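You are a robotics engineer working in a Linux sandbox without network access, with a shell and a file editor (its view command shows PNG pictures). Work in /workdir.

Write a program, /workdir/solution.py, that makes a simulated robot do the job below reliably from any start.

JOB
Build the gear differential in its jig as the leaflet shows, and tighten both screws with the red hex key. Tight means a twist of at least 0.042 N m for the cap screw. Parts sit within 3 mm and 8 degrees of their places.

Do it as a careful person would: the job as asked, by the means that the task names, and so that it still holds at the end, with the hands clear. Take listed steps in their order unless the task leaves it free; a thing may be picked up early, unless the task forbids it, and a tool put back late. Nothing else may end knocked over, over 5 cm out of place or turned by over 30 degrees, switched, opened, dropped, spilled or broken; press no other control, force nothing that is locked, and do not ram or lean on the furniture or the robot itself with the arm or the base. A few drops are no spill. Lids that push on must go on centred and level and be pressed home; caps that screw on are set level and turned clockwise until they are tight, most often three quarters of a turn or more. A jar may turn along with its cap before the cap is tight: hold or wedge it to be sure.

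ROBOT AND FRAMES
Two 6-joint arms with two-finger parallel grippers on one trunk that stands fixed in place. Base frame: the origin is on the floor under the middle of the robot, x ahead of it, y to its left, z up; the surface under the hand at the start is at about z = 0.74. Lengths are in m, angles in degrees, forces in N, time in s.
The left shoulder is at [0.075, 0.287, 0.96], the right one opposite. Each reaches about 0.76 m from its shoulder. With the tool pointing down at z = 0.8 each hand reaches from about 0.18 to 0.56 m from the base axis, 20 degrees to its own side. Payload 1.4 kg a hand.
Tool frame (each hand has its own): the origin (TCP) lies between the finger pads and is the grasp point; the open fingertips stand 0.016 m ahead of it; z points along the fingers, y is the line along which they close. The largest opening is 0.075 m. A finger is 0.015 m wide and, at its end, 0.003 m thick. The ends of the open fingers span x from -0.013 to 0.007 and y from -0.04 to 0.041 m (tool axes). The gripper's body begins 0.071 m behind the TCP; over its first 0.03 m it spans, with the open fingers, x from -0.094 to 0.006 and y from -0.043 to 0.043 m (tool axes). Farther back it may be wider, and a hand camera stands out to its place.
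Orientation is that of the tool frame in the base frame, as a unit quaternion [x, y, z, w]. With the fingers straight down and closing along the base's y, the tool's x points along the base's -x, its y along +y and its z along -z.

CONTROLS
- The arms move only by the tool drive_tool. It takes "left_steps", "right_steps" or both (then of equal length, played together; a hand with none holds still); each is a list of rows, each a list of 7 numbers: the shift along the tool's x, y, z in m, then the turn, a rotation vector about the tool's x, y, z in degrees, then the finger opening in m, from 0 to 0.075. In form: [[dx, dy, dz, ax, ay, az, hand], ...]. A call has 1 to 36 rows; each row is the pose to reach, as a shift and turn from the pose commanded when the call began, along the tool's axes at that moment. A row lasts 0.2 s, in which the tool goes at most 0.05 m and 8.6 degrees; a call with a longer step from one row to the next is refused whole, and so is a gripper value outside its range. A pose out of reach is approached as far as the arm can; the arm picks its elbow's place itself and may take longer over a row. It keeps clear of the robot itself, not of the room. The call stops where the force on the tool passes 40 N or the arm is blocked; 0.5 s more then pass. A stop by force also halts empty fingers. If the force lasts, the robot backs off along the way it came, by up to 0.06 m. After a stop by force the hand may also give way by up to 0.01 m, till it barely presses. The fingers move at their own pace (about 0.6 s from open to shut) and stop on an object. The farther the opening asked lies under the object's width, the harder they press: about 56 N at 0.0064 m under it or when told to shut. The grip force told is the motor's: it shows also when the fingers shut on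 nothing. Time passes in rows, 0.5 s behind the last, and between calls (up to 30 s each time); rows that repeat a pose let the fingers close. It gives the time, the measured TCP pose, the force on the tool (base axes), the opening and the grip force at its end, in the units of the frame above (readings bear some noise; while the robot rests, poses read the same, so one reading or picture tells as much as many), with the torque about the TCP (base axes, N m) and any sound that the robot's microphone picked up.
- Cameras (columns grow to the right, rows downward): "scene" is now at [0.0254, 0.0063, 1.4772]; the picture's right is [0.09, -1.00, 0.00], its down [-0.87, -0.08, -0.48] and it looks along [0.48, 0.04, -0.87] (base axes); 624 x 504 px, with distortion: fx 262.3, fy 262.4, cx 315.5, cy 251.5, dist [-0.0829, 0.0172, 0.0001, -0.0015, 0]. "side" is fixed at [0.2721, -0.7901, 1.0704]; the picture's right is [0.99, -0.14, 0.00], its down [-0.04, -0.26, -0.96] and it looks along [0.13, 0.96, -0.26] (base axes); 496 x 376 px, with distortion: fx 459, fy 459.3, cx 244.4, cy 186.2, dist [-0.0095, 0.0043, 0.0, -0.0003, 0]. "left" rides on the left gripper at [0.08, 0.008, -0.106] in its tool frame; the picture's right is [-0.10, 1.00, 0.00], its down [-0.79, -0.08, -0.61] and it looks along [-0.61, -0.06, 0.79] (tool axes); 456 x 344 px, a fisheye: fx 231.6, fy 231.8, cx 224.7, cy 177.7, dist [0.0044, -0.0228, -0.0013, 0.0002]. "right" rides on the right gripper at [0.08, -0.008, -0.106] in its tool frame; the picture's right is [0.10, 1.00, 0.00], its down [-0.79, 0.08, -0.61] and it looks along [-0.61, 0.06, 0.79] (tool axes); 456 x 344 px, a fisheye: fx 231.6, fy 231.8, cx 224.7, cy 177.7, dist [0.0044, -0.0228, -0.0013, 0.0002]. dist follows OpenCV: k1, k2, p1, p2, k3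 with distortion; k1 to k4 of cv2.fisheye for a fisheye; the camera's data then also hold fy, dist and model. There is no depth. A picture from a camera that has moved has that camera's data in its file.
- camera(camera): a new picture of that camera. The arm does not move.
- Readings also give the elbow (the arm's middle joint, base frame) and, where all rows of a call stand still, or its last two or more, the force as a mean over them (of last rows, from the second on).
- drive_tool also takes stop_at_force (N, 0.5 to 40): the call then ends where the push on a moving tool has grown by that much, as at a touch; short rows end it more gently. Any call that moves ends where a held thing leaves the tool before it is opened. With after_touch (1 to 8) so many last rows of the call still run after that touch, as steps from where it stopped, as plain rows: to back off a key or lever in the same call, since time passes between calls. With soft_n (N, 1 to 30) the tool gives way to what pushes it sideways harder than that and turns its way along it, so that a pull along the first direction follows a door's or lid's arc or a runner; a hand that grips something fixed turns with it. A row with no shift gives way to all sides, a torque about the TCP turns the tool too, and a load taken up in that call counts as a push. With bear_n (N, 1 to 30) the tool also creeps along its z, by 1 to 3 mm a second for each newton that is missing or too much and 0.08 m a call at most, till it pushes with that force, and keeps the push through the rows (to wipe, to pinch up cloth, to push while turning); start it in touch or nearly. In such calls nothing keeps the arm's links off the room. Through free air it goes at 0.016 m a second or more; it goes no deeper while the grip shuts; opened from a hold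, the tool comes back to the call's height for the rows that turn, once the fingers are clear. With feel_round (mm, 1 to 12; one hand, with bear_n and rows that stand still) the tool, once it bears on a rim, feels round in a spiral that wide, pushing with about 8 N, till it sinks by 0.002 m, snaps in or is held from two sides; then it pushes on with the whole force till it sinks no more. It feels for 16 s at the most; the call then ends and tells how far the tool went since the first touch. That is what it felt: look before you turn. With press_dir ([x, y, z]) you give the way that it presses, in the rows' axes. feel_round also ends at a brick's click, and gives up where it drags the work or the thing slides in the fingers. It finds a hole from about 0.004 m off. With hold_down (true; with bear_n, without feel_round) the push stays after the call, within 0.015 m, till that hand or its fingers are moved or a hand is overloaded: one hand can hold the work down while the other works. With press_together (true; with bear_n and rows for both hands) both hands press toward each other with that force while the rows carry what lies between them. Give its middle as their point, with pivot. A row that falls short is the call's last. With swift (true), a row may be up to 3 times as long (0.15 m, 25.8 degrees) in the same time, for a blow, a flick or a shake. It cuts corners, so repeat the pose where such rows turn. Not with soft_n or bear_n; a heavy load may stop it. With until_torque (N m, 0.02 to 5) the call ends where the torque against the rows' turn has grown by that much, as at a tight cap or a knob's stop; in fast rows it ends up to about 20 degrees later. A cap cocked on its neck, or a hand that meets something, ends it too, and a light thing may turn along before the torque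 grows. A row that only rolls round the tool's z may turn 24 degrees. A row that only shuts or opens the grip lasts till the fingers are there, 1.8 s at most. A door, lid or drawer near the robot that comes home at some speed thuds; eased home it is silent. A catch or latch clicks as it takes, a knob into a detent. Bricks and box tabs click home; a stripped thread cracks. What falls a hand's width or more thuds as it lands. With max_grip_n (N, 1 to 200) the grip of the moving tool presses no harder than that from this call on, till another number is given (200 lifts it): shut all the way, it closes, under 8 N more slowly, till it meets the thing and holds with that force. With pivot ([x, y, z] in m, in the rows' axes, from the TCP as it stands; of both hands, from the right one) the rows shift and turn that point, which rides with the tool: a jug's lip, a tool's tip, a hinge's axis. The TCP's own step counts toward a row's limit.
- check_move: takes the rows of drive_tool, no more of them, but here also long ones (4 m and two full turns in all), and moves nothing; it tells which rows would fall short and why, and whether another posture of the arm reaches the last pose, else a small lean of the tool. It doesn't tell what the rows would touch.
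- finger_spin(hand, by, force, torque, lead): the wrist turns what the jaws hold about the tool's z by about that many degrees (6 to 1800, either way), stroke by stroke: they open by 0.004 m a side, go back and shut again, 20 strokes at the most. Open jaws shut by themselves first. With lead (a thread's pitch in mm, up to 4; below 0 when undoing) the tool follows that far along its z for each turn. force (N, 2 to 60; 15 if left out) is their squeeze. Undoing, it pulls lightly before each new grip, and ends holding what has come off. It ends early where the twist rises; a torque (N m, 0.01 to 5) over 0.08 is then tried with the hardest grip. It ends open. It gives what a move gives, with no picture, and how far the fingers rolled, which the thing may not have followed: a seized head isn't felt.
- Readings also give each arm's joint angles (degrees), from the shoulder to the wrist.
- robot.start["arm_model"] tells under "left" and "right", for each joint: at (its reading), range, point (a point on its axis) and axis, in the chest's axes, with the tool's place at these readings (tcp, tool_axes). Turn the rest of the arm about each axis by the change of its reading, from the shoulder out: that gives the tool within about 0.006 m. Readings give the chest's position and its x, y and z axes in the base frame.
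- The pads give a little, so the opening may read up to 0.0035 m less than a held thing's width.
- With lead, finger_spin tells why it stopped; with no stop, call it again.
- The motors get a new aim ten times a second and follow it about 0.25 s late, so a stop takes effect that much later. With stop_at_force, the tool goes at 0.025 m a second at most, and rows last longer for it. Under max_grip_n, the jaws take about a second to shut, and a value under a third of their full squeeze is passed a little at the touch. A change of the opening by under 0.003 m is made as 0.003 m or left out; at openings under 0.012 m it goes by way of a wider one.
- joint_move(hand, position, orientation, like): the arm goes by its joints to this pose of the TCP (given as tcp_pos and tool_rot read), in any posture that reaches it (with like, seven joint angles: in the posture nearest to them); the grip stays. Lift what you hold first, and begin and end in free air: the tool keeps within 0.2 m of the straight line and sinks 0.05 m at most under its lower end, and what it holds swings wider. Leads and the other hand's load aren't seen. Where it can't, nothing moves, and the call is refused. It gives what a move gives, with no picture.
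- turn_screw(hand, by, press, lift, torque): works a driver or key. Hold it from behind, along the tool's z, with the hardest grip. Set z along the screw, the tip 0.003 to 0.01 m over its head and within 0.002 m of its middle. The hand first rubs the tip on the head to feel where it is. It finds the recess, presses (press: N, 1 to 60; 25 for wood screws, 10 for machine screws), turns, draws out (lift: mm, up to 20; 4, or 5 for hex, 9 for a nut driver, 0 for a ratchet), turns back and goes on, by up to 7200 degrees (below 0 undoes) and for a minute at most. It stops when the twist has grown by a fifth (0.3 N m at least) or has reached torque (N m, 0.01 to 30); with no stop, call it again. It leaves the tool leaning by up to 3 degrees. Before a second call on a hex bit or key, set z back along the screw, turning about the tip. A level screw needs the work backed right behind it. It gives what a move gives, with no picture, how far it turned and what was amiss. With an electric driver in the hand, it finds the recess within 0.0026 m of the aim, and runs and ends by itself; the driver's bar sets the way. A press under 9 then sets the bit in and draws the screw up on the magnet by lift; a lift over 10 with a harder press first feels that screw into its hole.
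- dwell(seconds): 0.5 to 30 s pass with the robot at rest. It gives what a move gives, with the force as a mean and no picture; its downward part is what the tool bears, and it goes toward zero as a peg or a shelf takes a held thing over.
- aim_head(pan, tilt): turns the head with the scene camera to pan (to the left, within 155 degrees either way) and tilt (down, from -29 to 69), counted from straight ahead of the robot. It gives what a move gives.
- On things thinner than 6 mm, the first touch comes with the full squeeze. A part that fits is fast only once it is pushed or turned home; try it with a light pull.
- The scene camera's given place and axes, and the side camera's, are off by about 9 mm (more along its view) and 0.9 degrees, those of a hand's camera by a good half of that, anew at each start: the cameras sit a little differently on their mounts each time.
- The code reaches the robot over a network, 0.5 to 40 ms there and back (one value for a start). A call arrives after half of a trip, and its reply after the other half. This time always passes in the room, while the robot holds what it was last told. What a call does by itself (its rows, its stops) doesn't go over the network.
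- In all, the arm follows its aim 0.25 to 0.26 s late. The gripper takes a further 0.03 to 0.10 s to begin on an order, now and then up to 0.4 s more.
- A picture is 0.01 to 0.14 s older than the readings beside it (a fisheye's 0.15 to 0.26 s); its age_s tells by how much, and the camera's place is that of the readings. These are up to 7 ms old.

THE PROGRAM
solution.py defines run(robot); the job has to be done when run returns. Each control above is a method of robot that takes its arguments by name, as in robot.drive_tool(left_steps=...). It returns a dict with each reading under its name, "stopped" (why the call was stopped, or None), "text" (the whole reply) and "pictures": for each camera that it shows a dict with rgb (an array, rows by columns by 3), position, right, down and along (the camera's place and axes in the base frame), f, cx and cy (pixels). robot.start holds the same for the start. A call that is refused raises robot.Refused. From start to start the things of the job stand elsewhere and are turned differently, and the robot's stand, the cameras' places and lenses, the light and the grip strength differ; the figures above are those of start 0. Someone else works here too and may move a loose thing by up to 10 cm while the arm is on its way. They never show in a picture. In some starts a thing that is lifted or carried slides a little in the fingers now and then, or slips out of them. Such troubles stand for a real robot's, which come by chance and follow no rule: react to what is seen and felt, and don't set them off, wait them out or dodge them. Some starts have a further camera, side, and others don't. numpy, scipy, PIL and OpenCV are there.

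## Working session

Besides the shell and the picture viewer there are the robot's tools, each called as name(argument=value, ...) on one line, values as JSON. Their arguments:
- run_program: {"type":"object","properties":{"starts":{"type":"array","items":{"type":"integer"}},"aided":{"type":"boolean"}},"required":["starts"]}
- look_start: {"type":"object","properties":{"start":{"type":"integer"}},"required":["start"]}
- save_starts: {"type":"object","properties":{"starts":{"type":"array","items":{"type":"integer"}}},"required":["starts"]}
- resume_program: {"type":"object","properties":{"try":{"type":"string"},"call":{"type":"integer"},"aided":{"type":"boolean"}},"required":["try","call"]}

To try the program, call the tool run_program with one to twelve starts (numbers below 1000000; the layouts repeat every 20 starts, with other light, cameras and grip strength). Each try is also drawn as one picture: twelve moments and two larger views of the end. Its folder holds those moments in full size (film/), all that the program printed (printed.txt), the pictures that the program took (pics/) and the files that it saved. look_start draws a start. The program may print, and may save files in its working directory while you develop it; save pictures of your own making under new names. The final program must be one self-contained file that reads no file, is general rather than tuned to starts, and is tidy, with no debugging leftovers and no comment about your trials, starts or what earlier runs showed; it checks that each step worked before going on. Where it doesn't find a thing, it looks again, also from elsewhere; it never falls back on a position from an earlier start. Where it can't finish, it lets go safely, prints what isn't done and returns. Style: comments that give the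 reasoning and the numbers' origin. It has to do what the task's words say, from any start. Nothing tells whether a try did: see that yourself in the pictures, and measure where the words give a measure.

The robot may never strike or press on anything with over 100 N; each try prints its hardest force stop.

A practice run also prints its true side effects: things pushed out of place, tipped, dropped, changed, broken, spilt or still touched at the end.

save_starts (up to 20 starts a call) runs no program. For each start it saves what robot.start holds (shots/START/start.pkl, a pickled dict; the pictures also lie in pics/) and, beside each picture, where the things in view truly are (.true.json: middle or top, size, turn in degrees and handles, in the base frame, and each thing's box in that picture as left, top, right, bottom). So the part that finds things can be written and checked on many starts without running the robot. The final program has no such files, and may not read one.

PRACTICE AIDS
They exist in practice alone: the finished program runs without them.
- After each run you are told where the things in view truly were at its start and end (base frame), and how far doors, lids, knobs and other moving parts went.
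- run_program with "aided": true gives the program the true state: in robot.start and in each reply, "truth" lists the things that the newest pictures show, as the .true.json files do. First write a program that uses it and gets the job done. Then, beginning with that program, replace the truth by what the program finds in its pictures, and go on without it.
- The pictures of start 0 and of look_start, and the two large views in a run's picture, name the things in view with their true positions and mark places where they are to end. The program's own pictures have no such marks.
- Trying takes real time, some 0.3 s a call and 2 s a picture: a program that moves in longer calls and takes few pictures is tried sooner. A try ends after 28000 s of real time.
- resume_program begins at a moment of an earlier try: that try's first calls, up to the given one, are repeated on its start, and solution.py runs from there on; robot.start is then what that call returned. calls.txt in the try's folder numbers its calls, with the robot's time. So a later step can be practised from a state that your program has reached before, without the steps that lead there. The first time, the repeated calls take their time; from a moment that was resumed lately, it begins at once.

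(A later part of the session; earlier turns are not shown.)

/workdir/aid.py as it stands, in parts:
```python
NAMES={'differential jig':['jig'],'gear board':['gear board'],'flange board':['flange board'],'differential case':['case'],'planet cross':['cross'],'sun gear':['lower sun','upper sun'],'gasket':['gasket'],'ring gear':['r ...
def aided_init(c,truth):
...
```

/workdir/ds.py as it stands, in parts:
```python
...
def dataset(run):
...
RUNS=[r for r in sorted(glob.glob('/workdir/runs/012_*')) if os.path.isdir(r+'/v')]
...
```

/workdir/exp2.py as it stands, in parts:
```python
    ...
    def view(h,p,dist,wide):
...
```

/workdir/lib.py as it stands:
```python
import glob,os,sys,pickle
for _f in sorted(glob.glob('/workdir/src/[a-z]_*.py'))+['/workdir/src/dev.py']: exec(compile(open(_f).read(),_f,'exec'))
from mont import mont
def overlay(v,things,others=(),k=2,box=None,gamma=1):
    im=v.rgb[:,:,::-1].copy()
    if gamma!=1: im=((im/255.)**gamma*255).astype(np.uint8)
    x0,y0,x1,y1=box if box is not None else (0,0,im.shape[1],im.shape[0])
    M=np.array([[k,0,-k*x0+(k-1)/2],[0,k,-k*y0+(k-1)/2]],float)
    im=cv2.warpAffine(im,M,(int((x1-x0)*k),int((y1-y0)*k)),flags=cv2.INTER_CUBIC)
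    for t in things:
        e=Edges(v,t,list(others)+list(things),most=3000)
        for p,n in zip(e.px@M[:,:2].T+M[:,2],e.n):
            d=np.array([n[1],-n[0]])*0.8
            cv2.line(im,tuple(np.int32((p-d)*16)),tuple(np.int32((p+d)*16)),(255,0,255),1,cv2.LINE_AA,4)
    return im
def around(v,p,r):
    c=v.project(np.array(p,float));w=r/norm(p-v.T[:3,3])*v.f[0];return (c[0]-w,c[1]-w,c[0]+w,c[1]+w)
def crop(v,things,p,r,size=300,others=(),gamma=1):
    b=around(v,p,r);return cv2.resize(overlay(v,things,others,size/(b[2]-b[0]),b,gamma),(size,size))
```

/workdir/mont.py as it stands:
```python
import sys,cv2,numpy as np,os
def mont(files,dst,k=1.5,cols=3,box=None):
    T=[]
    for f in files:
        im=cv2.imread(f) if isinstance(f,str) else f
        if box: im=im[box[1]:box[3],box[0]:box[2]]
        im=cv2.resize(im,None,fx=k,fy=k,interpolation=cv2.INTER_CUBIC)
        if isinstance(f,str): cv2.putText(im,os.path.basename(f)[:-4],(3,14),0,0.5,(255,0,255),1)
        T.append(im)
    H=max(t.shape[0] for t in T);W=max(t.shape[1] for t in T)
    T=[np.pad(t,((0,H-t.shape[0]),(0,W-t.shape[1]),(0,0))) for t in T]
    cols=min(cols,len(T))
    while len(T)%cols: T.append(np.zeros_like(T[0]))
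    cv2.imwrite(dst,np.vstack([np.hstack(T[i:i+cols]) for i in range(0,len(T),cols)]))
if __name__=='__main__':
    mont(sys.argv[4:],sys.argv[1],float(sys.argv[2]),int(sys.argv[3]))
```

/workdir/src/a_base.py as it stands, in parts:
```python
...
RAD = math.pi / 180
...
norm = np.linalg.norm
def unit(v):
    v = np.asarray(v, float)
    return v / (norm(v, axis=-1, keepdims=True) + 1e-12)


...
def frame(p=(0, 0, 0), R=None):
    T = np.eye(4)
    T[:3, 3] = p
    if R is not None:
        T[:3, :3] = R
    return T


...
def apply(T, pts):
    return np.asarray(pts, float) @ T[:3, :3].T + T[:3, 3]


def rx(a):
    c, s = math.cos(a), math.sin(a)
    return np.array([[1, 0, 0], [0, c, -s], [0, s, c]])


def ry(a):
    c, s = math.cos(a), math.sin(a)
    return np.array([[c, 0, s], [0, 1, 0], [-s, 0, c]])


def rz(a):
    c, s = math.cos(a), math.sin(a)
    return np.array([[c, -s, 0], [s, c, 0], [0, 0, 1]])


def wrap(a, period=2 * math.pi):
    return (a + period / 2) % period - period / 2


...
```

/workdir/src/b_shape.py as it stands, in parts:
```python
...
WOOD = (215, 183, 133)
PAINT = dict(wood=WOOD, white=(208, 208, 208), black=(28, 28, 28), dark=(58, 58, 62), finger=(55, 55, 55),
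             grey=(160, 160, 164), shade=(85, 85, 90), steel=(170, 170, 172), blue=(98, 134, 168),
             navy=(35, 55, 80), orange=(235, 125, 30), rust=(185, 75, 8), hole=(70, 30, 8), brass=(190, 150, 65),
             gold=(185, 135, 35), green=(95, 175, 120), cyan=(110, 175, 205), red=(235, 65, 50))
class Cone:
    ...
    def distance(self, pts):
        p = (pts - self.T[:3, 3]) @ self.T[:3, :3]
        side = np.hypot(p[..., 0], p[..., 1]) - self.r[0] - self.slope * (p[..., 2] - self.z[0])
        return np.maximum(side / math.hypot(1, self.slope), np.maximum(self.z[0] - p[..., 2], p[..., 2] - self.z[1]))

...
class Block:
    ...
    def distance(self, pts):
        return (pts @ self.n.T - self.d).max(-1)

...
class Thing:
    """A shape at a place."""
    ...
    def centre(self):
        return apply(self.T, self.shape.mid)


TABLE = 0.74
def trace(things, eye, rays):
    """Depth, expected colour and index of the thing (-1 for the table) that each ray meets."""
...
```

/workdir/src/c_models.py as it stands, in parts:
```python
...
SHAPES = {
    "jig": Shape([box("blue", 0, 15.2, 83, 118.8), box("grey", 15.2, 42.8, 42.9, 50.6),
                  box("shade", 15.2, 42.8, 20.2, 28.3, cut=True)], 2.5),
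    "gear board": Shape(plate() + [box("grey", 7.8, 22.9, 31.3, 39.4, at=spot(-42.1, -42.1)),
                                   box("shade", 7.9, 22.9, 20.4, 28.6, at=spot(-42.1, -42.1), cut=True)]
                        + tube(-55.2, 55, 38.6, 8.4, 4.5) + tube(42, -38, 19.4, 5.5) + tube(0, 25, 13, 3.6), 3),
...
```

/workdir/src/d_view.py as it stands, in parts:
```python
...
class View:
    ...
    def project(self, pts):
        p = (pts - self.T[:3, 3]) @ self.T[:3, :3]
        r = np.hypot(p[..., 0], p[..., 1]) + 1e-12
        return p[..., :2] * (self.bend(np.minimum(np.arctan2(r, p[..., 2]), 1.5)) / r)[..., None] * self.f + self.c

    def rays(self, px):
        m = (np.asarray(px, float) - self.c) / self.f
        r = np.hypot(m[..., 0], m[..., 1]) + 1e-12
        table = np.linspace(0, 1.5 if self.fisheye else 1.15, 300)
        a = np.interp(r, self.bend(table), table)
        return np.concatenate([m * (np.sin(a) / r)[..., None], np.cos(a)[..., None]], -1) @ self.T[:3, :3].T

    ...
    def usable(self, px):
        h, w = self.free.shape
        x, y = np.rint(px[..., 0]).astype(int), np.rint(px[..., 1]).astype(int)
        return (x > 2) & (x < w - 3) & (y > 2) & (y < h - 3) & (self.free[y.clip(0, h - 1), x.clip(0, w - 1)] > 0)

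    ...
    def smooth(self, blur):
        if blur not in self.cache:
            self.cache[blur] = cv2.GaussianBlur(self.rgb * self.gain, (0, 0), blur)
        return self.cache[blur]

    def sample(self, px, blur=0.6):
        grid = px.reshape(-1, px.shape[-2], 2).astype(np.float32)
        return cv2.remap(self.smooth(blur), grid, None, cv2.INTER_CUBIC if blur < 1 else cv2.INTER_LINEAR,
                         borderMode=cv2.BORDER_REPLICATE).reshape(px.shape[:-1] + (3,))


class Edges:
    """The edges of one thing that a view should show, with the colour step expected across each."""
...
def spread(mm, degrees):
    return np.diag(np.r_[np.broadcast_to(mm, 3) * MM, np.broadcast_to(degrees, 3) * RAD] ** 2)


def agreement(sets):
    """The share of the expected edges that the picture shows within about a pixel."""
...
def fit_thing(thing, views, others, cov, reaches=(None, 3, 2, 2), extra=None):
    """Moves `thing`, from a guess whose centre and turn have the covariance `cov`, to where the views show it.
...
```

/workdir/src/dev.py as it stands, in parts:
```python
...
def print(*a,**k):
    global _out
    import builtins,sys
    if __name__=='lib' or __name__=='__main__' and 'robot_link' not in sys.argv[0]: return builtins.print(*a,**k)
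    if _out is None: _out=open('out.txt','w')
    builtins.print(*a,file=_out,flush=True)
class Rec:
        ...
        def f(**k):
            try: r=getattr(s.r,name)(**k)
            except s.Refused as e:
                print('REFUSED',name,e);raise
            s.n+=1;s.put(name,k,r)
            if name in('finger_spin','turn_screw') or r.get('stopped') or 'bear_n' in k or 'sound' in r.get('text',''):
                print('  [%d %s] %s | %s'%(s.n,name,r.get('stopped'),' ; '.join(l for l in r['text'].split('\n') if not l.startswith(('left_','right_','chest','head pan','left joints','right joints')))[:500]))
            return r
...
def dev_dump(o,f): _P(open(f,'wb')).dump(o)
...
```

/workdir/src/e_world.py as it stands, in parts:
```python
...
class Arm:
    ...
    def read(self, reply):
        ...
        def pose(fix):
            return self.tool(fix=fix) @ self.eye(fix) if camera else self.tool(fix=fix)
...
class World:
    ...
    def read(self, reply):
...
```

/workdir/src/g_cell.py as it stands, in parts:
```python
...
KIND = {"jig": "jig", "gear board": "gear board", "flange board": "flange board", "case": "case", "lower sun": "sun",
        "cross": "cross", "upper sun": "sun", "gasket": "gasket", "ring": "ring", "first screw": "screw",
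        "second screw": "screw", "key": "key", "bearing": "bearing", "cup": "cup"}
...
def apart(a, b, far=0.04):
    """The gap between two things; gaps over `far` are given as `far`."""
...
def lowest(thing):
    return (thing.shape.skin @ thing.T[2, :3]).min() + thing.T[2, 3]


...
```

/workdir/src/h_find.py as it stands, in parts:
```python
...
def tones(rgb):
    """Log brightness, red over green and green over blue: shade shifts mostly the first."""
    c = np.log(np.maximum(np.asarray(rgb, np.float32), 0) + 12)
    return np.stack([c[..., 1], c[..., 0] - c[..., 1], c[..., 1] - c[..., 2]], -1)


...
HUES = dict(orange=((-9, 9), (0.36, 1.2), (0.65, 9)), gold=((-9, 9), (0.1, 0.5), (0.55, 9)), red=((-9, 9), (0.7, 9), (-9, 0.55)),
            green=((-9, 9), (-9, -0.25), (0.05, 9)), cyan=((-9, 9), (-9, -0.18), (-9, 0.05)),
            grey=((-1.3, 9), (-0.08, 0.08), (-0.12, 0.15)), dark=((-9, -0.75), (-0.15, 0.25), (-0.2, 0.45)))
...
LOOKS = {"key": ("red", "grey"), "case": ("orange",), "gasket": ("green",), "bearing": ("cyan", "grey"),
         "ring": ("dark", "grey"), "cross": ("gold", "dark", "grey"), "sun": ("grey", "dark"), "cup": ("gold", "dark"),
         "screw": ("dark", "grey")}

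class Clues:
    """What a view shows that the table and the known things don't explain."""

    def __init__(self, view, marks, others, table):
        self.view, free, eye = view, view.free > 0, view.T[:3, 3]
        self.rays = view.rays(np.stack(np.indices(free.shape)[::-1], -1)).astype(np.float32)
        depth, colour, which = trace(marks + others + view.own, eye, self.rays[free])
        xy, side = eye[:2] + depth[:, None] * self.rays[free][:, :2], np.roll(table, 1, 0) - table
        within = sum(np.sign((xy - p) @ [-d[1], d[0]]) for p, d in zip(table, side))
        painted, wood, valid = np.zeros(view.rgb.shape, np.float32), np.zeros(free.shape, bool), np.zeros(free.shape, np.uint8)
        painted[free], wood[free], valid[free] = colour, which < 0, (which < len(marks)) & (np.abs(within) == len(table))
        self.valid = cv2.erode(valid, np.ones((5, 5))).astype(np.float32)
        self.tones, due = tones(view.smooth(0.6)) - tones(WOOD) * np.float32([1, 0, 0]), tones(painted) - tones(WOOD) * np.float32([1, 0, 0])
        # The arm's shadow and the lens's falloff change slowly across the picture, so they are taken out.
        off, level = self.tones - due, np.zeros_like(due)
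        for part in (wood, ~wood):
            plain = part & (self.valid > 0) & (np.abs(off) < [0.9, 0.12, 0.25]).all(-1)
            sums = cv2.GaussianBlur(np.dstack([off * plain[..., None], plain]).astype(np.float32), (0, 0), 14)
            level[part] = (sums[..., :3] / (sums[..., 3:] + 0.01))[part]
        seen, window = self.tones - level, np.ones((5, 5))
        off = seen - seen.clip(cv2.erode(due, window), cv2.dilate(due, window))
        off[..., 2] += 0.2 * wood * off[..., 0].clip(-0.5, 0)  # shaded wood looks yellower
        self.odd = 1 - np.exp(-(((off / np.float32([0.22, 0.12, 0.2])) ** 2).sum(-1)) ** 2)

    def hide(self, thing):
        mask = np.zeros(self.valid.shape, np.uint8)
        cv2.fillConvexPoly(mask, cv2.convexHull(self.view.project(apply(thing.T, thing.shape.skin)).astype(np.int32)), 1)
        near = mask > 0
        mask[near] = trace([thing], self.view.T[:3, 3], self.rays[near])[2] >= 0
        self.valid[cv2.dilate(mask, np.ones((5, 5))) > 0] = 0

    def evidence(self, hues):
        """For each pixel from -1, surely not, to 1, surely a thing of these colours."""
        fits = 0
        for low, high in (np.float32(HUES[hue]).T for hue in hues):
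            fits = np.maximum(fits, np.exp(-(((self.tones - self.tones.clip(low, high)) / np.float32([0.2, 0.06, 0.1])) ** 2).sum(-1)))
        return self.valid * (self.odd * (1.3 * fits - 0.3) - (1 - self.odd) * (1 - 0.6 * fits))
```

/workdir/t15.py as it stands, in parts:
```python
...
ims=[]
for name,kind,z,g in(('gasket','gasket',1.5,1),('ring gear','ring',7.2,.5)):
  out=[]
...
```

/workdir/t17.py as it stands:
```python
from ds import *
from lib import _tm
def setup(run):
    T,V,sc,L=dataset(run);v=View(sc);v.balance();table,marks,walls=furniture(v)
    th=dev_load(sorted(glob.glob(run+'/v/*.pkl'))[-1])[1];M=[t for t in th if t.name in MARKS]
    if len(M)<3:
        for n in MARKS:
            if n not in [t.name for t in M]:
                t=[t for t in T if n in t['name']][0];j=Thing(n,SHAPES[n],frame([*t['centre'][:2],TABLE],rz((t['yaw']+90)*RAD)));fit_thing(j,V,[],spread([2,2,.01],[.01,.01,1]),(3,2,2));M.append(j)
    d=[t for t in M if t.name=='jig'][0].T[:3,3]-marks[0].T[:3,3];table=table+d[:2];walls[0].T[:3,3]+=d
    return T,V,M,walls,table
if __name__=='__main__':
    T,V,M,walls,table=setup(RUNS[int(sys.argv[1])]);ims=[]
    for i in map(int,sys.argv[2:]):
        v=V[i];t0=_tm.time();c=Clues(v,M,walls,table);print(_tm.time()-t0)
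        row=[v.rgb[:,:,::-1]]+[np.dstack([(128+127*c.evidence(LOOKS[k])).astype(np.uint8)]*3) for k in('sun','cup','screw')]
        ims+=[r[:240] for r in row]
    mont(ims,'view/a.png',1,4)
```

View /workdir/view/a.png

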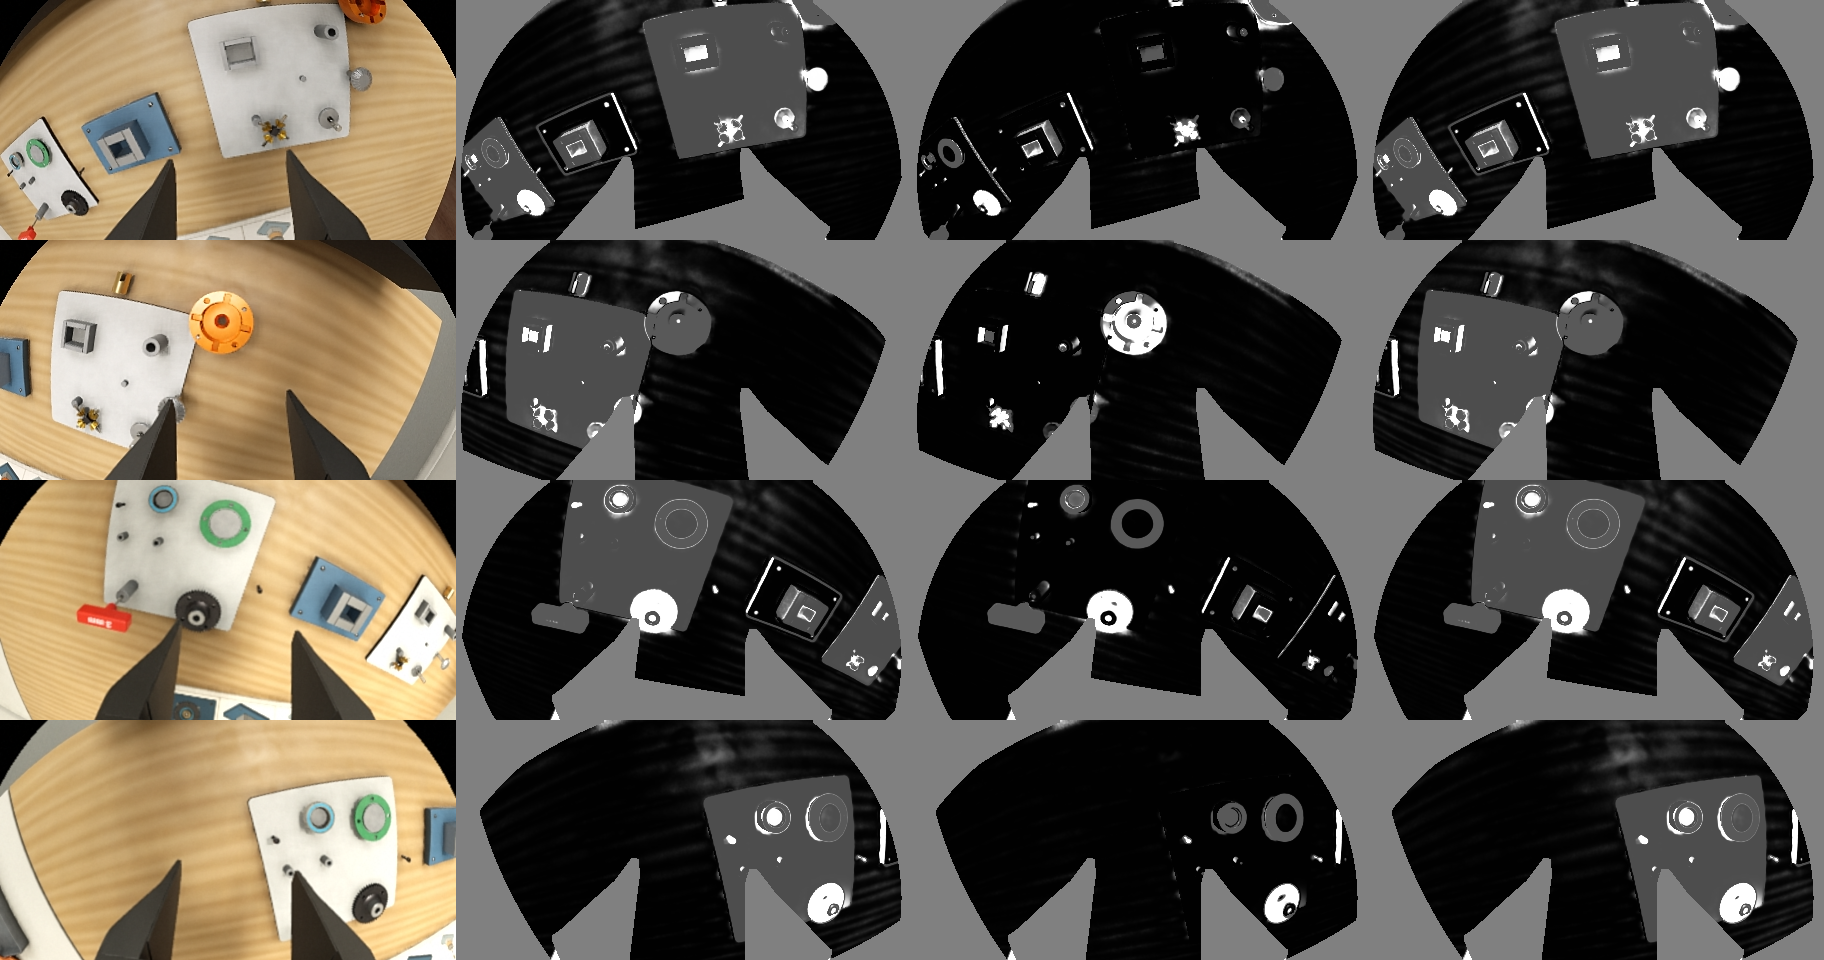

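```bash
cd /workdir && python3 - <<'E'
s=open('src/h_find.py').read()
i=s.index('class Clues:')
s=s[:i]+'''class Clues:
    """What a view shows that the table and the known things don't explain."""

    def __init__(self, view, marks, others, table):
        self.view, free, eye = view, view.free > 0, view.T[:3, 3]
        self.rays = view.rays(np.stack(np.indices(free.shape)[::-1], -1)).astype(np.float32)
        depth, colour, which = trace(marks + others + view.own, eye, self.rays[free])
        xy, sides = eye[:2] + depth[:, None] * self.rays[free][:, :2], np.roll(table, 1, 0) - table
        within = np.abs(sum(np.sign((xy - p) @ [-d[1], d[0]]) for p, d in zip(table, sides))) == len(table)
        painted, valid = np.zeros(view.rgb.shape, np.float32), np.zeros(free.shape, np.float32)
        painted[free], valid[free] = colour, (which < len(marks)) & within
        window, bright = np.ones((5, 5)), tones(WOOD) * np.float32([1, 0, 0])
        self.valid, self.tones, due = cv2.erode(valid, window), tones(view.smooth(0.6)) - bright, tones(painted) - bright
        # The arm's shadow and the lens's falloff change slowly across the picture, so they are taken out.
        flats = [(np.abs(painted - PAINT[paint]) < 1).all(-1) for paint in ("wood", "white", "blue")]
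        off, level = self.tones - due, np.zeros_like(due)
        for flat in flats:
            plain = flat & (self.valid > 0) & (np.abs(off) < [0.9, 0.12, 0.25]).all(-1)
            sums = cv2.GaussianBlur(np.dstack([off * plain[..., None], plain]).astype(np.float32), (0, 0), 14)
            level[flat] = (sums[..., :3] / (sums[..., 3:] + 0.01))[flat]
        # Walls and pockets of the fixtures may show any shade of grey.
        rough = (sum(flats) == 0)[..., None]
        low, high = np.where(rough, np.minimum(due, [-9, -0.03, -0.05]), due), np.where(rough, np.maximum(due, [9, 0.05, 0.1]), due)
        off = self.tones - level - (self.tones - level).clip(cv2.erode(low, window), cv2.dilate(high, window))
        off[..., 2] += 0.2 * flats[0] * off[..., 0].clip(-0.5, 0)  # shaded wood looks yellower
        self.odd = 1 - np.exp(-((off / [0.22, 0.12, 0.2]) ** 2).sum(-1) ** 2).astype(np.float32)
        self.telling = 1 - 0.8 * cv2.dilate(rough[..., 0].astype(np.float32), window)

    def hide(self, thing):
        mask = np.zeros(self.valid.shape, np.uint8)
        cv2.fillConvexPoly(mask, cv2.convexHull(self.view.project(apply(thing.T, thing.shape.skin)).astype(np.int32)), 1)
        near = mask > 0
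        mask[near] = trace([thing], self.view.T[:3, 3], self.rays[near])[2] >= 0
        self.valid[cv2.dilate(mask, np.ones((7, 7))) > 0] = 0

    def evidence(self, hues):
        """For each pixel from -1, surely not, to 1, surely a thing of these colours."""
        fits = 0
        for low, high in (np.float32(HUES[hue]).T for hue in hues):
            off = (self.tones - self.tones.clip(low, high)) / np.float32([0.2, 0.06, 0.1])
            fits = np.maximum(fits, np.exp(-(off ** 2).sum(-1)))
        return self.valid * (self.odd * (1.3 * fits - 0.3) - (1 - self.odd) * (1 - fits + 0.4 * fits * self.telling))

    def at(self, picture, pts):
        px = self.view.project(pts).astype(np.float32)
        return cv2.remap(picture, px.reshape(-1, px.shape[-2], 2), None, cv2.INTER_LINEAR).reshape(px.shape[:-1])


# How many times a kind looks nearly the same in one turn about its axis (0: from all sides), and in how many
# of those it truly is the same.
FOLDS = {"case": (0, 2), "sun": (0, 0), "cross": (4, 4), "gasket": (0, 4), "ring": (0, 4), "bearing": (0, 0),
         "cup": (0, 2), "screw": (0, 0), "key": (2, 2)}


def attitudes(folds):
    """Orientations about 15 degrees apart; the upright ones come first."""
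    found = []
    for tilt in np.arange(0, 181, 15) * RAD:
        for way in np.linspace(0, 2 * math.pi, max(1, round(24 * math.sin(tilt))), endpoint=False):
            found += [rz(way) @ ry(tilt) @ rz(spin * RAD - way) for spin in (range(0, 360 // folds, 15) if folds else (0,))]
    return np.array(found)


class Finder:
    """Finds loose parts in views whose cameras are known: by colour, then by silhouette, then by edges."""

    def __init__(self, views, marks, others, table):
        self.known = marks + others
        self.clues = [Clues(view, marks, others, table) for view in views]
        self.floor = np.stack(np.meshgrid(np.arange(0.15, 0.75, 0.003), np.arange(-0.62, 0.62, 0.003), [TABLE], indexing="ij"), -1)[:, :, 0]

    def spots(self, kind, count):
        """The places where most views agree on a patch of the kind's telling colour and size."""
        shape, votes = SHAPES[kind], []
        size = min(shape.hi[1], 0.014)
        maps = []
        for clue in self.clues:
            seen, blur = clue.evidence(LOOKS[kind][:1]).clip(0), max(1, 0.6 * size * clue.view.f[0] / 0.25)
            maps.append(cv2.GaussianBlur(seen, (0, 0), blur) - 0.8 * cv2.GaussianBlur(seen, (0, 0), 4 * blur))
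        heights = np.r_[0.006, 0.015, shape.skin[:, 2].mean() + np.array([0, 0.008, 0.016])]
        for height in heights:
            total, weight = 0, 0.5
            for clue, picture in zip(self.clues, maps):
                pts = self.floor + height * Z
                near = np.minimum(1, (0.27 / norm(pts - clue.view.T[:3, 3], axis=-1)) ** 3)
                seen, valid = np.moveaxis(clue.at(np.dstack([picture, clue.valid]), pts), -1, 0)
                total, weight = total + near * seen, weight + near * valid
            votes.append(total / weight)
        level, votes, found = np.argmax(votes, 0), np.max(votes, 0), []
        while len(found) < count and votes.max() > 0.03:
            i = np.unravel_index(votes.argmax(), votes.shape)
            found.append(self.floor[i] + heights[level[i]] * Z)
            print("   spot", kind, (found[-1] * 1e3).round(0), votes.max().round(2))  #dev
            votes[norm(self.floor - self.floor[i], axis=-1) < shape.radius + 0.003] = 0
        return found

    def witnesses(self, point, radius):
        """Up to five clues that show the point well, from sides as different as may be."""
        ball = point + radius * np.r_[np.eye(3), -np.eye(3), [[0, 0, 0]]]
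        pool = [(clue.at(clue.valid, ball).mean() * 0.25 / norm(clue.view.T[:3, 3] - point), clue) for clue in self.clues]
        chosen = []
        while pool and len(chosen) < 5:
            def worth(entry):
                ways = [unit(clue.view.T[:3, 3] - point) for clue in [entry[1]] + chosen]
                return entry[0] * min([1] + [0.3 + 2 * norm(way - ways[0]) for way in ways[1:]])
            best = max(pool, key=worth)
            if worth(best) < 0.2:
                break
            pool.remove(best)
            chosen.append(best[1])
        return chosen

    def poses(self, kind, point, clues, count):
        """The poses near `point` whose silhouettes cover the most evidence, with the share that they cover."""
        shape, turns = SHAPES[kind], attitudes(FOLDS[kind][0])
        anchor = shape.skin.mean(0)
        cell = norm(shape.skin - anchor, axis=1).max() / 11.4
        grains = np.stack(np.meshgrid(*[np.arange(lo, hi + cell / 2, 0.6 * cell) for lo, hi in zip(shape.lo, shape.hi)]), -1).reshape(-1, 3)
        grains = (grains[shape.distance(grains) < 0.1 * cell] - anchor).astype(np.float32)
        reach = math.ceil((0.008 + 0.3 * shape.radius) / cell)
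        # Whatever its attitude, a part rests on the table, a board or a stand: 0 to 20 mm up.
        shifts = np.stack(np.meshgrid(*[np.arange(-reach, reach + 1) * cell] * 2, np.arange(0, 0.0201, 0.002)), -1).reshape(-1, 3)
        rests = np.c_[np.tile(point[:2], (len(turns), 1)), TABLE - (turns[:, 2] @ (shape.skin - anchor).T).min(1)]
        total, area = 0, 0
        for clue in clues:
            eye = clue.view.T[:3, 3]
            ray = unit(point - eye)
            across = unit(np.cross(ray, X))
            axes, span = np.array([across, np.cross(ray, across)]), 3 * reach + 12
            patch = clue.at(clue.evidence(LOOKS[kind]), point + cell * (np.stack(np.indices((2 * span + 1,) * 2), -1) - span) @ axes)
            windows = np.lib.stride_tricks.sliding_window_view(patch, (25, 25)).reshape(-1, 625)
            masks = np.zeros((len(turns), 625), np.float32)
            for mask, R in zip(masks, turns):
                mask[np.rint(grains @ (axes @ R / cell).T + 12).clip(0, 24).astype(int) @ [25, 1]] = 1
            places = (rests - eye)[:, None].astype(np.float32) + shifts.astype(np.float32)
            where = np.rint(places @ axes.T * (norm(point - eye) / cell / (places @ ray))[..., None] + 3 * reach).clip(0, 6 * reach)
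            weight = (0.25 / norm(point - eye)) ** 2
            total = total + weight * np.take_along_axis(masks @ windows.T, where.astype(int) @ [6 * reach + 1, 1], 1)
            area = area + weight * masks.sum(1)
        best, found = total.max(1) / area.mean(), []
        best *= np.where(np.abs(turns[:, 2, 2]) > 0.99, 1.05, 1)
        while len(found) < count and best.max() > 0.05:
            i = best.argmax()
            found.append((best[i], frame(rests[i] + shifts[total[i].argmax()], turns[i]) @ frame(-anchor)))
            best[(turns[:, :, 2] @ turns[i][:, 2] > 0.85) | (best < 0.7 * found[0][0])] = 0
        return found

    def refine(self, thing, views):
        """Fits the part's edges. Returns the share of them that shows, and the covariance of its pose."""
        rough, true = FOLDS[KIND.get(thing.name, thing.name)]
        level = abs(thing.T[2, 2]) > 0.999
        cov = spread(2, [0.5, 0.5, 6] if level else 6)
        score, left = fit_thing(thing, views, self.known, cov, (3, 2))
        if true and not rough:
            start = thing.T
            spins = [thing.at(start @ frame(R=rz(a * RAD))) for a in range(0, 360 // true, 10)]
            thing.T = max(spins, key=lambda t: agreement([Edges(v, t, self.known) for v in views])).T
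        return fit_thing(thing, views, self.known, cov, (2, 2))

    def find(self, kind, count=1):
        """Up to `count` parts of a kind, each with the covariance of its pose."""
        found = []
        for point in self.spots(kind, count + 2):
            clues, fits = self.witnesses(point, SHAPES[kind].hi[1]), []
            for cover, T in self.poses(kind, point, clues, 3) if len(clues) > 1 else ():
                thing = Thing(kind, SHAPES[kind], T)
                score, cov = self.refine(thing, [clue.view for clue in clues])
                fits.append((score + 0.3 * cover, thing, cov))
                print("     pose %.2f %.2f" % (cover, score), len(clues), (thing.centre() * 1e3).round(1), "tilt %.0f -> %.0f" % (math.acos(T[2, 2]) / RAD, math.acos(thing.T[2, 2]) / RAD), "low %.1f" % ((lowest(thing) - TABLE) * 1e3))  #dev
            if fits:
                found.append(max(fits, key=lambda fit: fit[0]))
        chosen = []
        for merit, thing, cov in sorted(found, key=lambda fit: -fit[0]):
            if merit > 0.25 and len(chosen) < count and all(apart(thing, other) > -0.003 for other, _ in chosen):
                chosen.append((thing, cov))
        for thing, _ in chosen:
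            self.known = self.known + [Thing(f"{kind} {len(self.known)}", thing.shape, thing.T)]
            for clue in self.clues:
                clue.hide(thing)
        return chosen
'''
s=s.replace("None, cv2.INTER_LINEAR).reshape(px.shape[:-1])","None, cv2.INTER_LINEAR).reshape(px.shape[:-1] + picture.shape[2:])")
open('src/h_find.py','w').write(s)
E
cat > t18.py <<'E'
from t17 import *
from lib import _tm
TN={'key':'red hex key','case':'differential case','gasket':'gasket','bearing':'hub bearing','ring':'ring gear','cross':'planet cross','sun':'sun gear','cup':'drive cup','screw':'cap screw'}
for k in map(int,sys.argv[1:]):
    run=RUNS[k];T,V,M,walls,table=setup(run);t0=_tm.time();F=Finder(V,M,walls,table);print('RUN',run[-2:],'%.1f'%(_tm.time()-t0));al=[]
    for kind in LOOKS:
        t0=_tm.time();n=1+(kind in('sun','screw'));got=F.find(kind,n);ts=[t for t in T if t['name']==TN[kind]];o=''
        for th,cov in got:
            t=min(ts,key=lambda t:norm(th.centre()-t['centre']),default=None);al.append(th)
            if t: o+=' | %s tilt %.0f/%d yaw %.0f'%(((th.centre()-t['centre'])*1e3).round(0),math.acos(th.T[2,2])/RAD,t['tilt'],wrap(math.atan2(th.T[1,0],th.T[0,0])/RAD-t['yaw'],360/max(1,FOLDS[kind][1]))*(FOLDS[kind][1]>0))
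            if not t or norm(th.centre()-t['centre'])>.005 or abs(math.acos(th.T[2,2])/RAD-t['tilt'])>8: o+=' BAD'
        print('RES',run[-2:],kind,o,'MISSING'*(len(got)<n),'%.1fs'%(_tm.time()-t0))
    dev_dump(al,'/tmp/found%d.pkl'%k)
E
python3 t18.py 0
```

```text
marks [(array([346.3, -27.8]), np.float64(0.5)), (array([332.5, 175. ]), np.float64(-3.6)), (array([ 353.6, -241.6]), np.float64(2.3))]
RUN 22 2.7
   spot key [ 423. -272.  829.] 0.55
   spot key [ 453. -323.  755.] 0.34
   spot key [ 489. -371.  746.] 0.11
     pose 0.33 0.35 4 [ 432.3 -299.9  783.7] tilt 30 -> 22 low -0.4
     pose 0.30 0.67 4 [ 420.6 -289.5  794.7] tilt 15 -> 4 low 7.7
     pose 0.29 0.14 4 [ 425.7 -324.9  815.2] tilt 135 -> 134 low 22.5
     pose 0.35 0.43 5 [ 428.3 -299.5  791.7] tilt 15 -> 10 low 5.2
     pose 0.34 0.28 5 [ 444.  -303.4  795. ] tilt 45 -> 41 low 18.2
     pose 0.32 0.23 5 [ 411.2 -300.7  784.7] tilt 30 -> 21 low 0.3
RES 22 key  | [ 2.  3. -0.] tilt 4/0 yaw 1  4.2s
   spot case [264. 307. 746.] 0.66
   spot case [255. 271. 772.] 0.32
   spot case [234. 184. 746.] 0.13
     pose 0.34 0.44 4 [257.8 289.3 768.4] tilt 180 -> 180 low 6.3
     pose 0.33 0.46 4 [256.6 288.8 760.9] tilt 0 -> 0 low -1.2
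     pose 0.31 0.24 4 [255.5 290.6 763.3] tilt 45 -> 50 low -2.6
     pose 0.37 0.44 3 [257.7 289.3 768.5] tilt 180 -> 180 low 6.5
     pose 0.37 0.46 3 [256.7 288.8 760.8] tilt 0 -> 0 low -1.3
     pose 0.35 0.27 3 [258.3 288.6 767.5] tilt 90 -> 88 low 0.2
RES 22 case  | [ 1.  1. -1.] tilt 0/0 yaw -45  4.9s
   spot gasket [ 327. -218.  749.] 0.34
   spot gasket [ 294. -206.  757.] 0.31
   spot gasket [ 327. -185.  757.] 0.29
     pose 0.24 0.77 5 [ 315.7 -202.4  757. ] tilt 0 -> 1 low 15.8
     pose 0.24 0.77 5 [ 315.7 -202.4  757. ] tilt 180 -> 179 low 15.8
     pose 0.07 0.78 5 [ 315.7 -202.4  757.2] tilt 0 -> 1 low 16.1
     pose 0.07 0.78 5 [ 315.7 -202.4  757.2] tilt 180 -> 179 low 16.1
     pose 0.07 0.16 5 [ 298.2 -201.2  765. ] tilt 105 -> 108 low -1.0
     pose 0.22 0.77 5 [ 315.7 -202.4  757. ] tilt 0 -> 1 low 15.8
     pose 0.22 0.77 5 [ 315.7 -202.4  757. ] tilt 180 -> 179 low 15.8
RES 22 gasket  | [-0.  1. -1.] tilt 1/0 yaw -0  4.5s
   spot bearing [360. -29. 745.] 0.3
   spot bearing [354. -50. 761.] 0.27
   spot bearing [351.  -8. 761.] 0.23
     pose 0.51 0.00 5 [352.6 -29.  748. ] tilt 0 -> 0 low 4.0
     pose 0.50 0.00 5 [354.1 -29.  746. ] tilt 180 -> 180 low 2.0
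     pose 0.48 0.16 5 [353.6 -43.  756.7] tilt 105 -> 106 low 0.3
     pose 0.41 0.26 5 [355.4 -44.7 759.2] tilt 105 -> 106 low 2.9
     pose 0.41 0.07 5 [355.7 -45.  759.7] tilt 75 -> 73 low 3.3
     pose 0.41 0.00 5 [354.  -35.3 748. ] tilt 0 -> 0 low 4.0
     pose 0.43 0.00 5 [353.9 -22.7 748. ] tilt 0 -> 0 low 4.0
     pose 0.42 0.00 5 [352.6 -23.  748. ] tilt 165 -> 165 low 0.0
     pose 0.40 0.32 5 [349.5 -24.9 749. ] tilt 150 -> 148 low -2.9
RES 22 bearing  | [ 44. 248. -11.] tilt 148/0 yaw -0 BAD  3.3s
   spot ring [ 432. -215.  746.] 0.55
   spot ring [ 432. -179.  747.] 0.39
   spot ring [282. 298. 746.] 0.35
     pose 1.13 0.80 5 [ 431.  -201.8  758.1] tilt 0 -> 2 low 6.7
     pose 1.05 0.80 5 [ 430.6 -201.9  744.3] tilt 180 -> 177 low -6.6
     pose 0.91 0.29 5 [ 432.8 -200.8  754.4] tilt 135 -> 134 low -4.1
     pose 1.09 0.80 5 [ 431.  -201.8  758.1] tilt 0 -> 2 low 6.7
     pose 0.94 0.80 5 [ 430.6 -201.9  744.4] tilt 180 -> 177 low -6.5
     pose 0.84 0.18 5 [ 427.1 -197.1  751.3] tilt 135 -> 144 low -3.1
RES 22 ring  | [-0.  0.  0.] tilt 2/0 yaw 0  4.8s
   spot cross [237. 178. 740.] 0.26
   spot cross [399. 154. 755.] 0.18
   spot cross [420. 133. 740.] 0.08
     pose 0.06 0.19 3 [240.6 182.3 757. ] tilt 90 -> 91 low -3.0
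     pose 0.06 0.23 3 [237.2 181.  750.6] tilt 135 -> 134 low -4.1
     pose 0.06 0.19 3 [240.8 182.  757.1] tilt 90 -> 90 low -3.1
     pose 0.72 0.62 5 [399.3 151.6 756.3] tilt 0 -> 1 low 8.9
     pose 0.72 0.62 5 [399.3 151.6 756.3] tilt 180 -> 179 low 8.9
     pose 0.64 0.56 5 [399.8 151.9 755.7] tilt 45 -> 20 low 4.5
     pose 0.82 0.62 5 [399.3 151.6 756.2] tilt 0 -> 1 low 8.8
     pose 0.81 0.62 5 [399.3 151.6 756.2] tilt 180 -> 179 low 8.8
     pose 0.67 0.52 5 [400.5 151.8 754.2] tilt 135 -> 153 low 2.0
RES 22 cross  | [ 0.  1. -2.] tilt 1/12 yaw 1 BAD  7.1s
   spot sun [345. 265. 776.] 0.52
   spot sun [405. 229. 755.] 0.31
   spot sun [ 333. -221.  746.] 0.25
   spot sun [ 393. -545.  784.] 0.24
     pose 0.56 0.67 4 [346.7 262.6 766.5] tilt 0 -> 1 low 7.5
     pose 0.49 0.41 4 [344.2 255.1 780.1] tilt 120 -> 122 low 20.2
     pose 0.48 0.27 4 [348.7 258.4 783.3] tilt 150 -> 153 low 23.1
     pose 0.11 0.87 5 [400.4 225.4 766.3] tilt 180 -> 180 low 7.3
     pose 0.09 0.53 5 [409.4 232.7 751.2] tilt 75 -> 75 low 0.4
     pose 0.09 0.55 5 [393.4 224.6 759.4] tilt 135 -> 137 low -1.2
     pose 0.07 0.11 2 [ 408.1 -565.4  779.7] tilt 30 -> 27 low 21.4
RES 22 sun  | [ 0.  0. -1.] tilt 180/180 yaw -0 | [-0.  1. -1.] tilt 1/0 yaw -0  2.2s
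   spot cup [237. 181. 746.] 0.39
   spot cup [234. 199. 767.] 0.07
   spot cup [282. 298. 746.] 0.06
     pose 0.34 0.58 3 [235.5 177.4 746.7] tilt 90 -> 91 low -1.3
     pose 0.32 0.54 3 [235.6 177.5 746.8] tilt 90 -> 87 low -1.7
     pose 0.24 0.43 3 [237.5 181.2 750. ] tilt 120 -> 114 low -1.8
RES 22 cup  | [-1.  0. -1.] tilt 91/88 yaw 4  2.3s
   spot screw [279. 310. 755.] 0.45
   spot screw [ 378. -140.  752.] 0.42
   spot screw [ 408. -569.  768.] 0.39
   spot screw [255. 259. 752.] 0.37
     pose 0.29 0.88 5 [ 378.2 -139.7  748.1] tilt 0 -> 0 low -0.9
     pose 0.24 0.60 5 [ 378.4 -140.3  750.5] tilt 180 -> 180 low 1.5
RES 22 screw  | [ 0.  0. -1.] tilt 0/0 yaw 0 MISSING 1.5s
```

```bash
cd /workdir && cat > t19.py <<'E'
from t17 import *
from collections import defaultdict
import matplotlib
E
python3 -c "import matplotlib" 2>&1 | tail -1; cat > t19.py <<'E'
from t17 import *
from collections import defaultdict
TN={'key':'red hex key','case':'differential case','gasket':'gasket','bearing':'hub bearing','ring':'ring gear','cross':'planet cross','sun':'sun gear','cup':'drive cup','screw':'cap screw'}
D=defaultdict(list)
for run in RUNS:
    T,V,sc,L=dataset(run)
    for kind,n in TN.items():
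        for t in T:
            if t['name']!=n or 3<t['tilt']<177: continue
            sh=SHAPES[kind];th=Thing(kind,sh,frame(t['centre'],rz(t['yaw']*RAD)@rx(math.pi*(t['tilt']>150)))@frame(-sh.mid))
            for v in V:
                d=norm(th.centre()-v.T[:3,3])
                if d>.3: continue
                c=v.project(th.centre());r=sh.radius/d*v.f[0];px=c+np.stack(np.meshgrid(*[np.arange(-r,r)]*2),-1).reshape(-1,2);px=px[v.usable(px)]
                if len(px)<20: continue
                tr=[trace([th]+v.own,v.T[:3,3],v.rays(px+o)) for o in([0,0],[1.3,0],[-1.3,0],[0,1.3],[0,-1.3])]
                ok=np.all([x[2]==0 for x in tr],0);col=tr[0][1]
                if not ok.any(): continue
                to=tones(v.sample(px[ok][None])[0])-tones(WOOD)*[1,0,0];ch=tones(col[ok])
                for key,m in(('col',np.abs(ch[:,1:]).max(1)>.2),('neu',np.abs(ch[:,1:]).max(1)<=.2)):
                    if m.sum(): D[kind,key].append(to[m][np.random.randint(m.sum(),size=100)])
for k,l in D.items():
    a=np.concatenate(l);print(k,len(l),*[np.percentile(a[:,i],[3,15,50,85,97]).round(2) for i in range(3)])
E
python3 t19.py
```

```text
ModuleNotFoundError: No module named 'matplotlib'
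('key', 'col') 45 [-1.22 -1.06 -0.83 -0.29  0.18] [0.14 0.53 1.07 1.24 1.31] [0.02 0.1  0.28 0.34 0.41]
('key', 'neu') 36 [-0.78 -0.57 -0.31 -0.08 -0.02] [-0.03 -0.02  0.    0.1   0.56] [-0.03 -0.01  0.01  0.06  0.21]
('case', 'col') 17 [-1.71 -0.98 -0.45  0.01  0.22] [-0.01  0.27  0.58  0.85  1.3 ] [0.13 0.49 1.07 1.32 1.53]
('case', 'neu') 16 [-1.22 -0.87 -0.46 -0.    0.17] [0.06 0.16 0.4  0.6  0.81] [0.17 0.23 0.5  1.04 1.3 ]
('gasket', 'col') 40 [-0.55 -0.33 -0.05  0.06  0.11] [-0.69 -0.62 -0.54 -0.44 -0.33] [0.23 0.29 0.34 0.41 0.46]
('bearing', 'col') 30 [-0.29 -0.18 -0.04  0.1   0.17] [-0.54 -0.46 -0.36 -0.23 -0.11] [-0.15 -0.12 -0.08 -0.03  0.  ]
('bearing', 'neu') 30 [-1.07 -0.69 -0.23 -0.06  0.05] [-0.41 -0.31 -0.14 -0.    0.03] [-0.11 -0.08 -0.02  0.04  0.06]
('ring', 'neu') 10 [-1.49 -1.23 -1.03 -0.58  0.06] [-0.03 -0.    0.03  0.07  0.13] [-0.05 -0.02  0.01  0.05  0.11]
('sun', 'neu') 61 [-0.54 -0.31 -0.11  0.09  0.23] [-0.03 -0.01  0.01  0.03  0.07] [-0.02  0.    0.03  0.06  0.1 ]
('screw', 'neu') 44 [-1.72 -1.42 -1.01 -0.48  0.2 ] [0.01 0.04 0.13 0.22 0.37] [-0.    0.03  0.13  0.3   0.41]
('cup', 'col') 18 [-1.06 -0.68 -0.19  0.11  0.28] [0.03 0.08 0.14 0.3  0.42] [0.12 0.25 0.38 0.64 0.91]
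('cross', 'col') 11 [-0.88 -0.62 -0.38 -0.06  0.12] [0.11 0.15 0.22 0.3  0.34] [0.3  0.45 0.7  0.95 1.14]
('cross', 'neu') 12 [-1.42 -1.03 -0.67 -0.16  0.16] [0.02 0.03 0.05 0.12 0.22] [0.   0.02 0.07 0.23 0.52]
```

```bash
cd /workdir && sed -i "s/for k in('sun','cup','screw')\]/for k in os.environ.get('K','sun cup screw').split()]/" t17.py && K="case gasket key" python3 t17.py 0 3 5 >/dev/null
```

```text
(no output)
```

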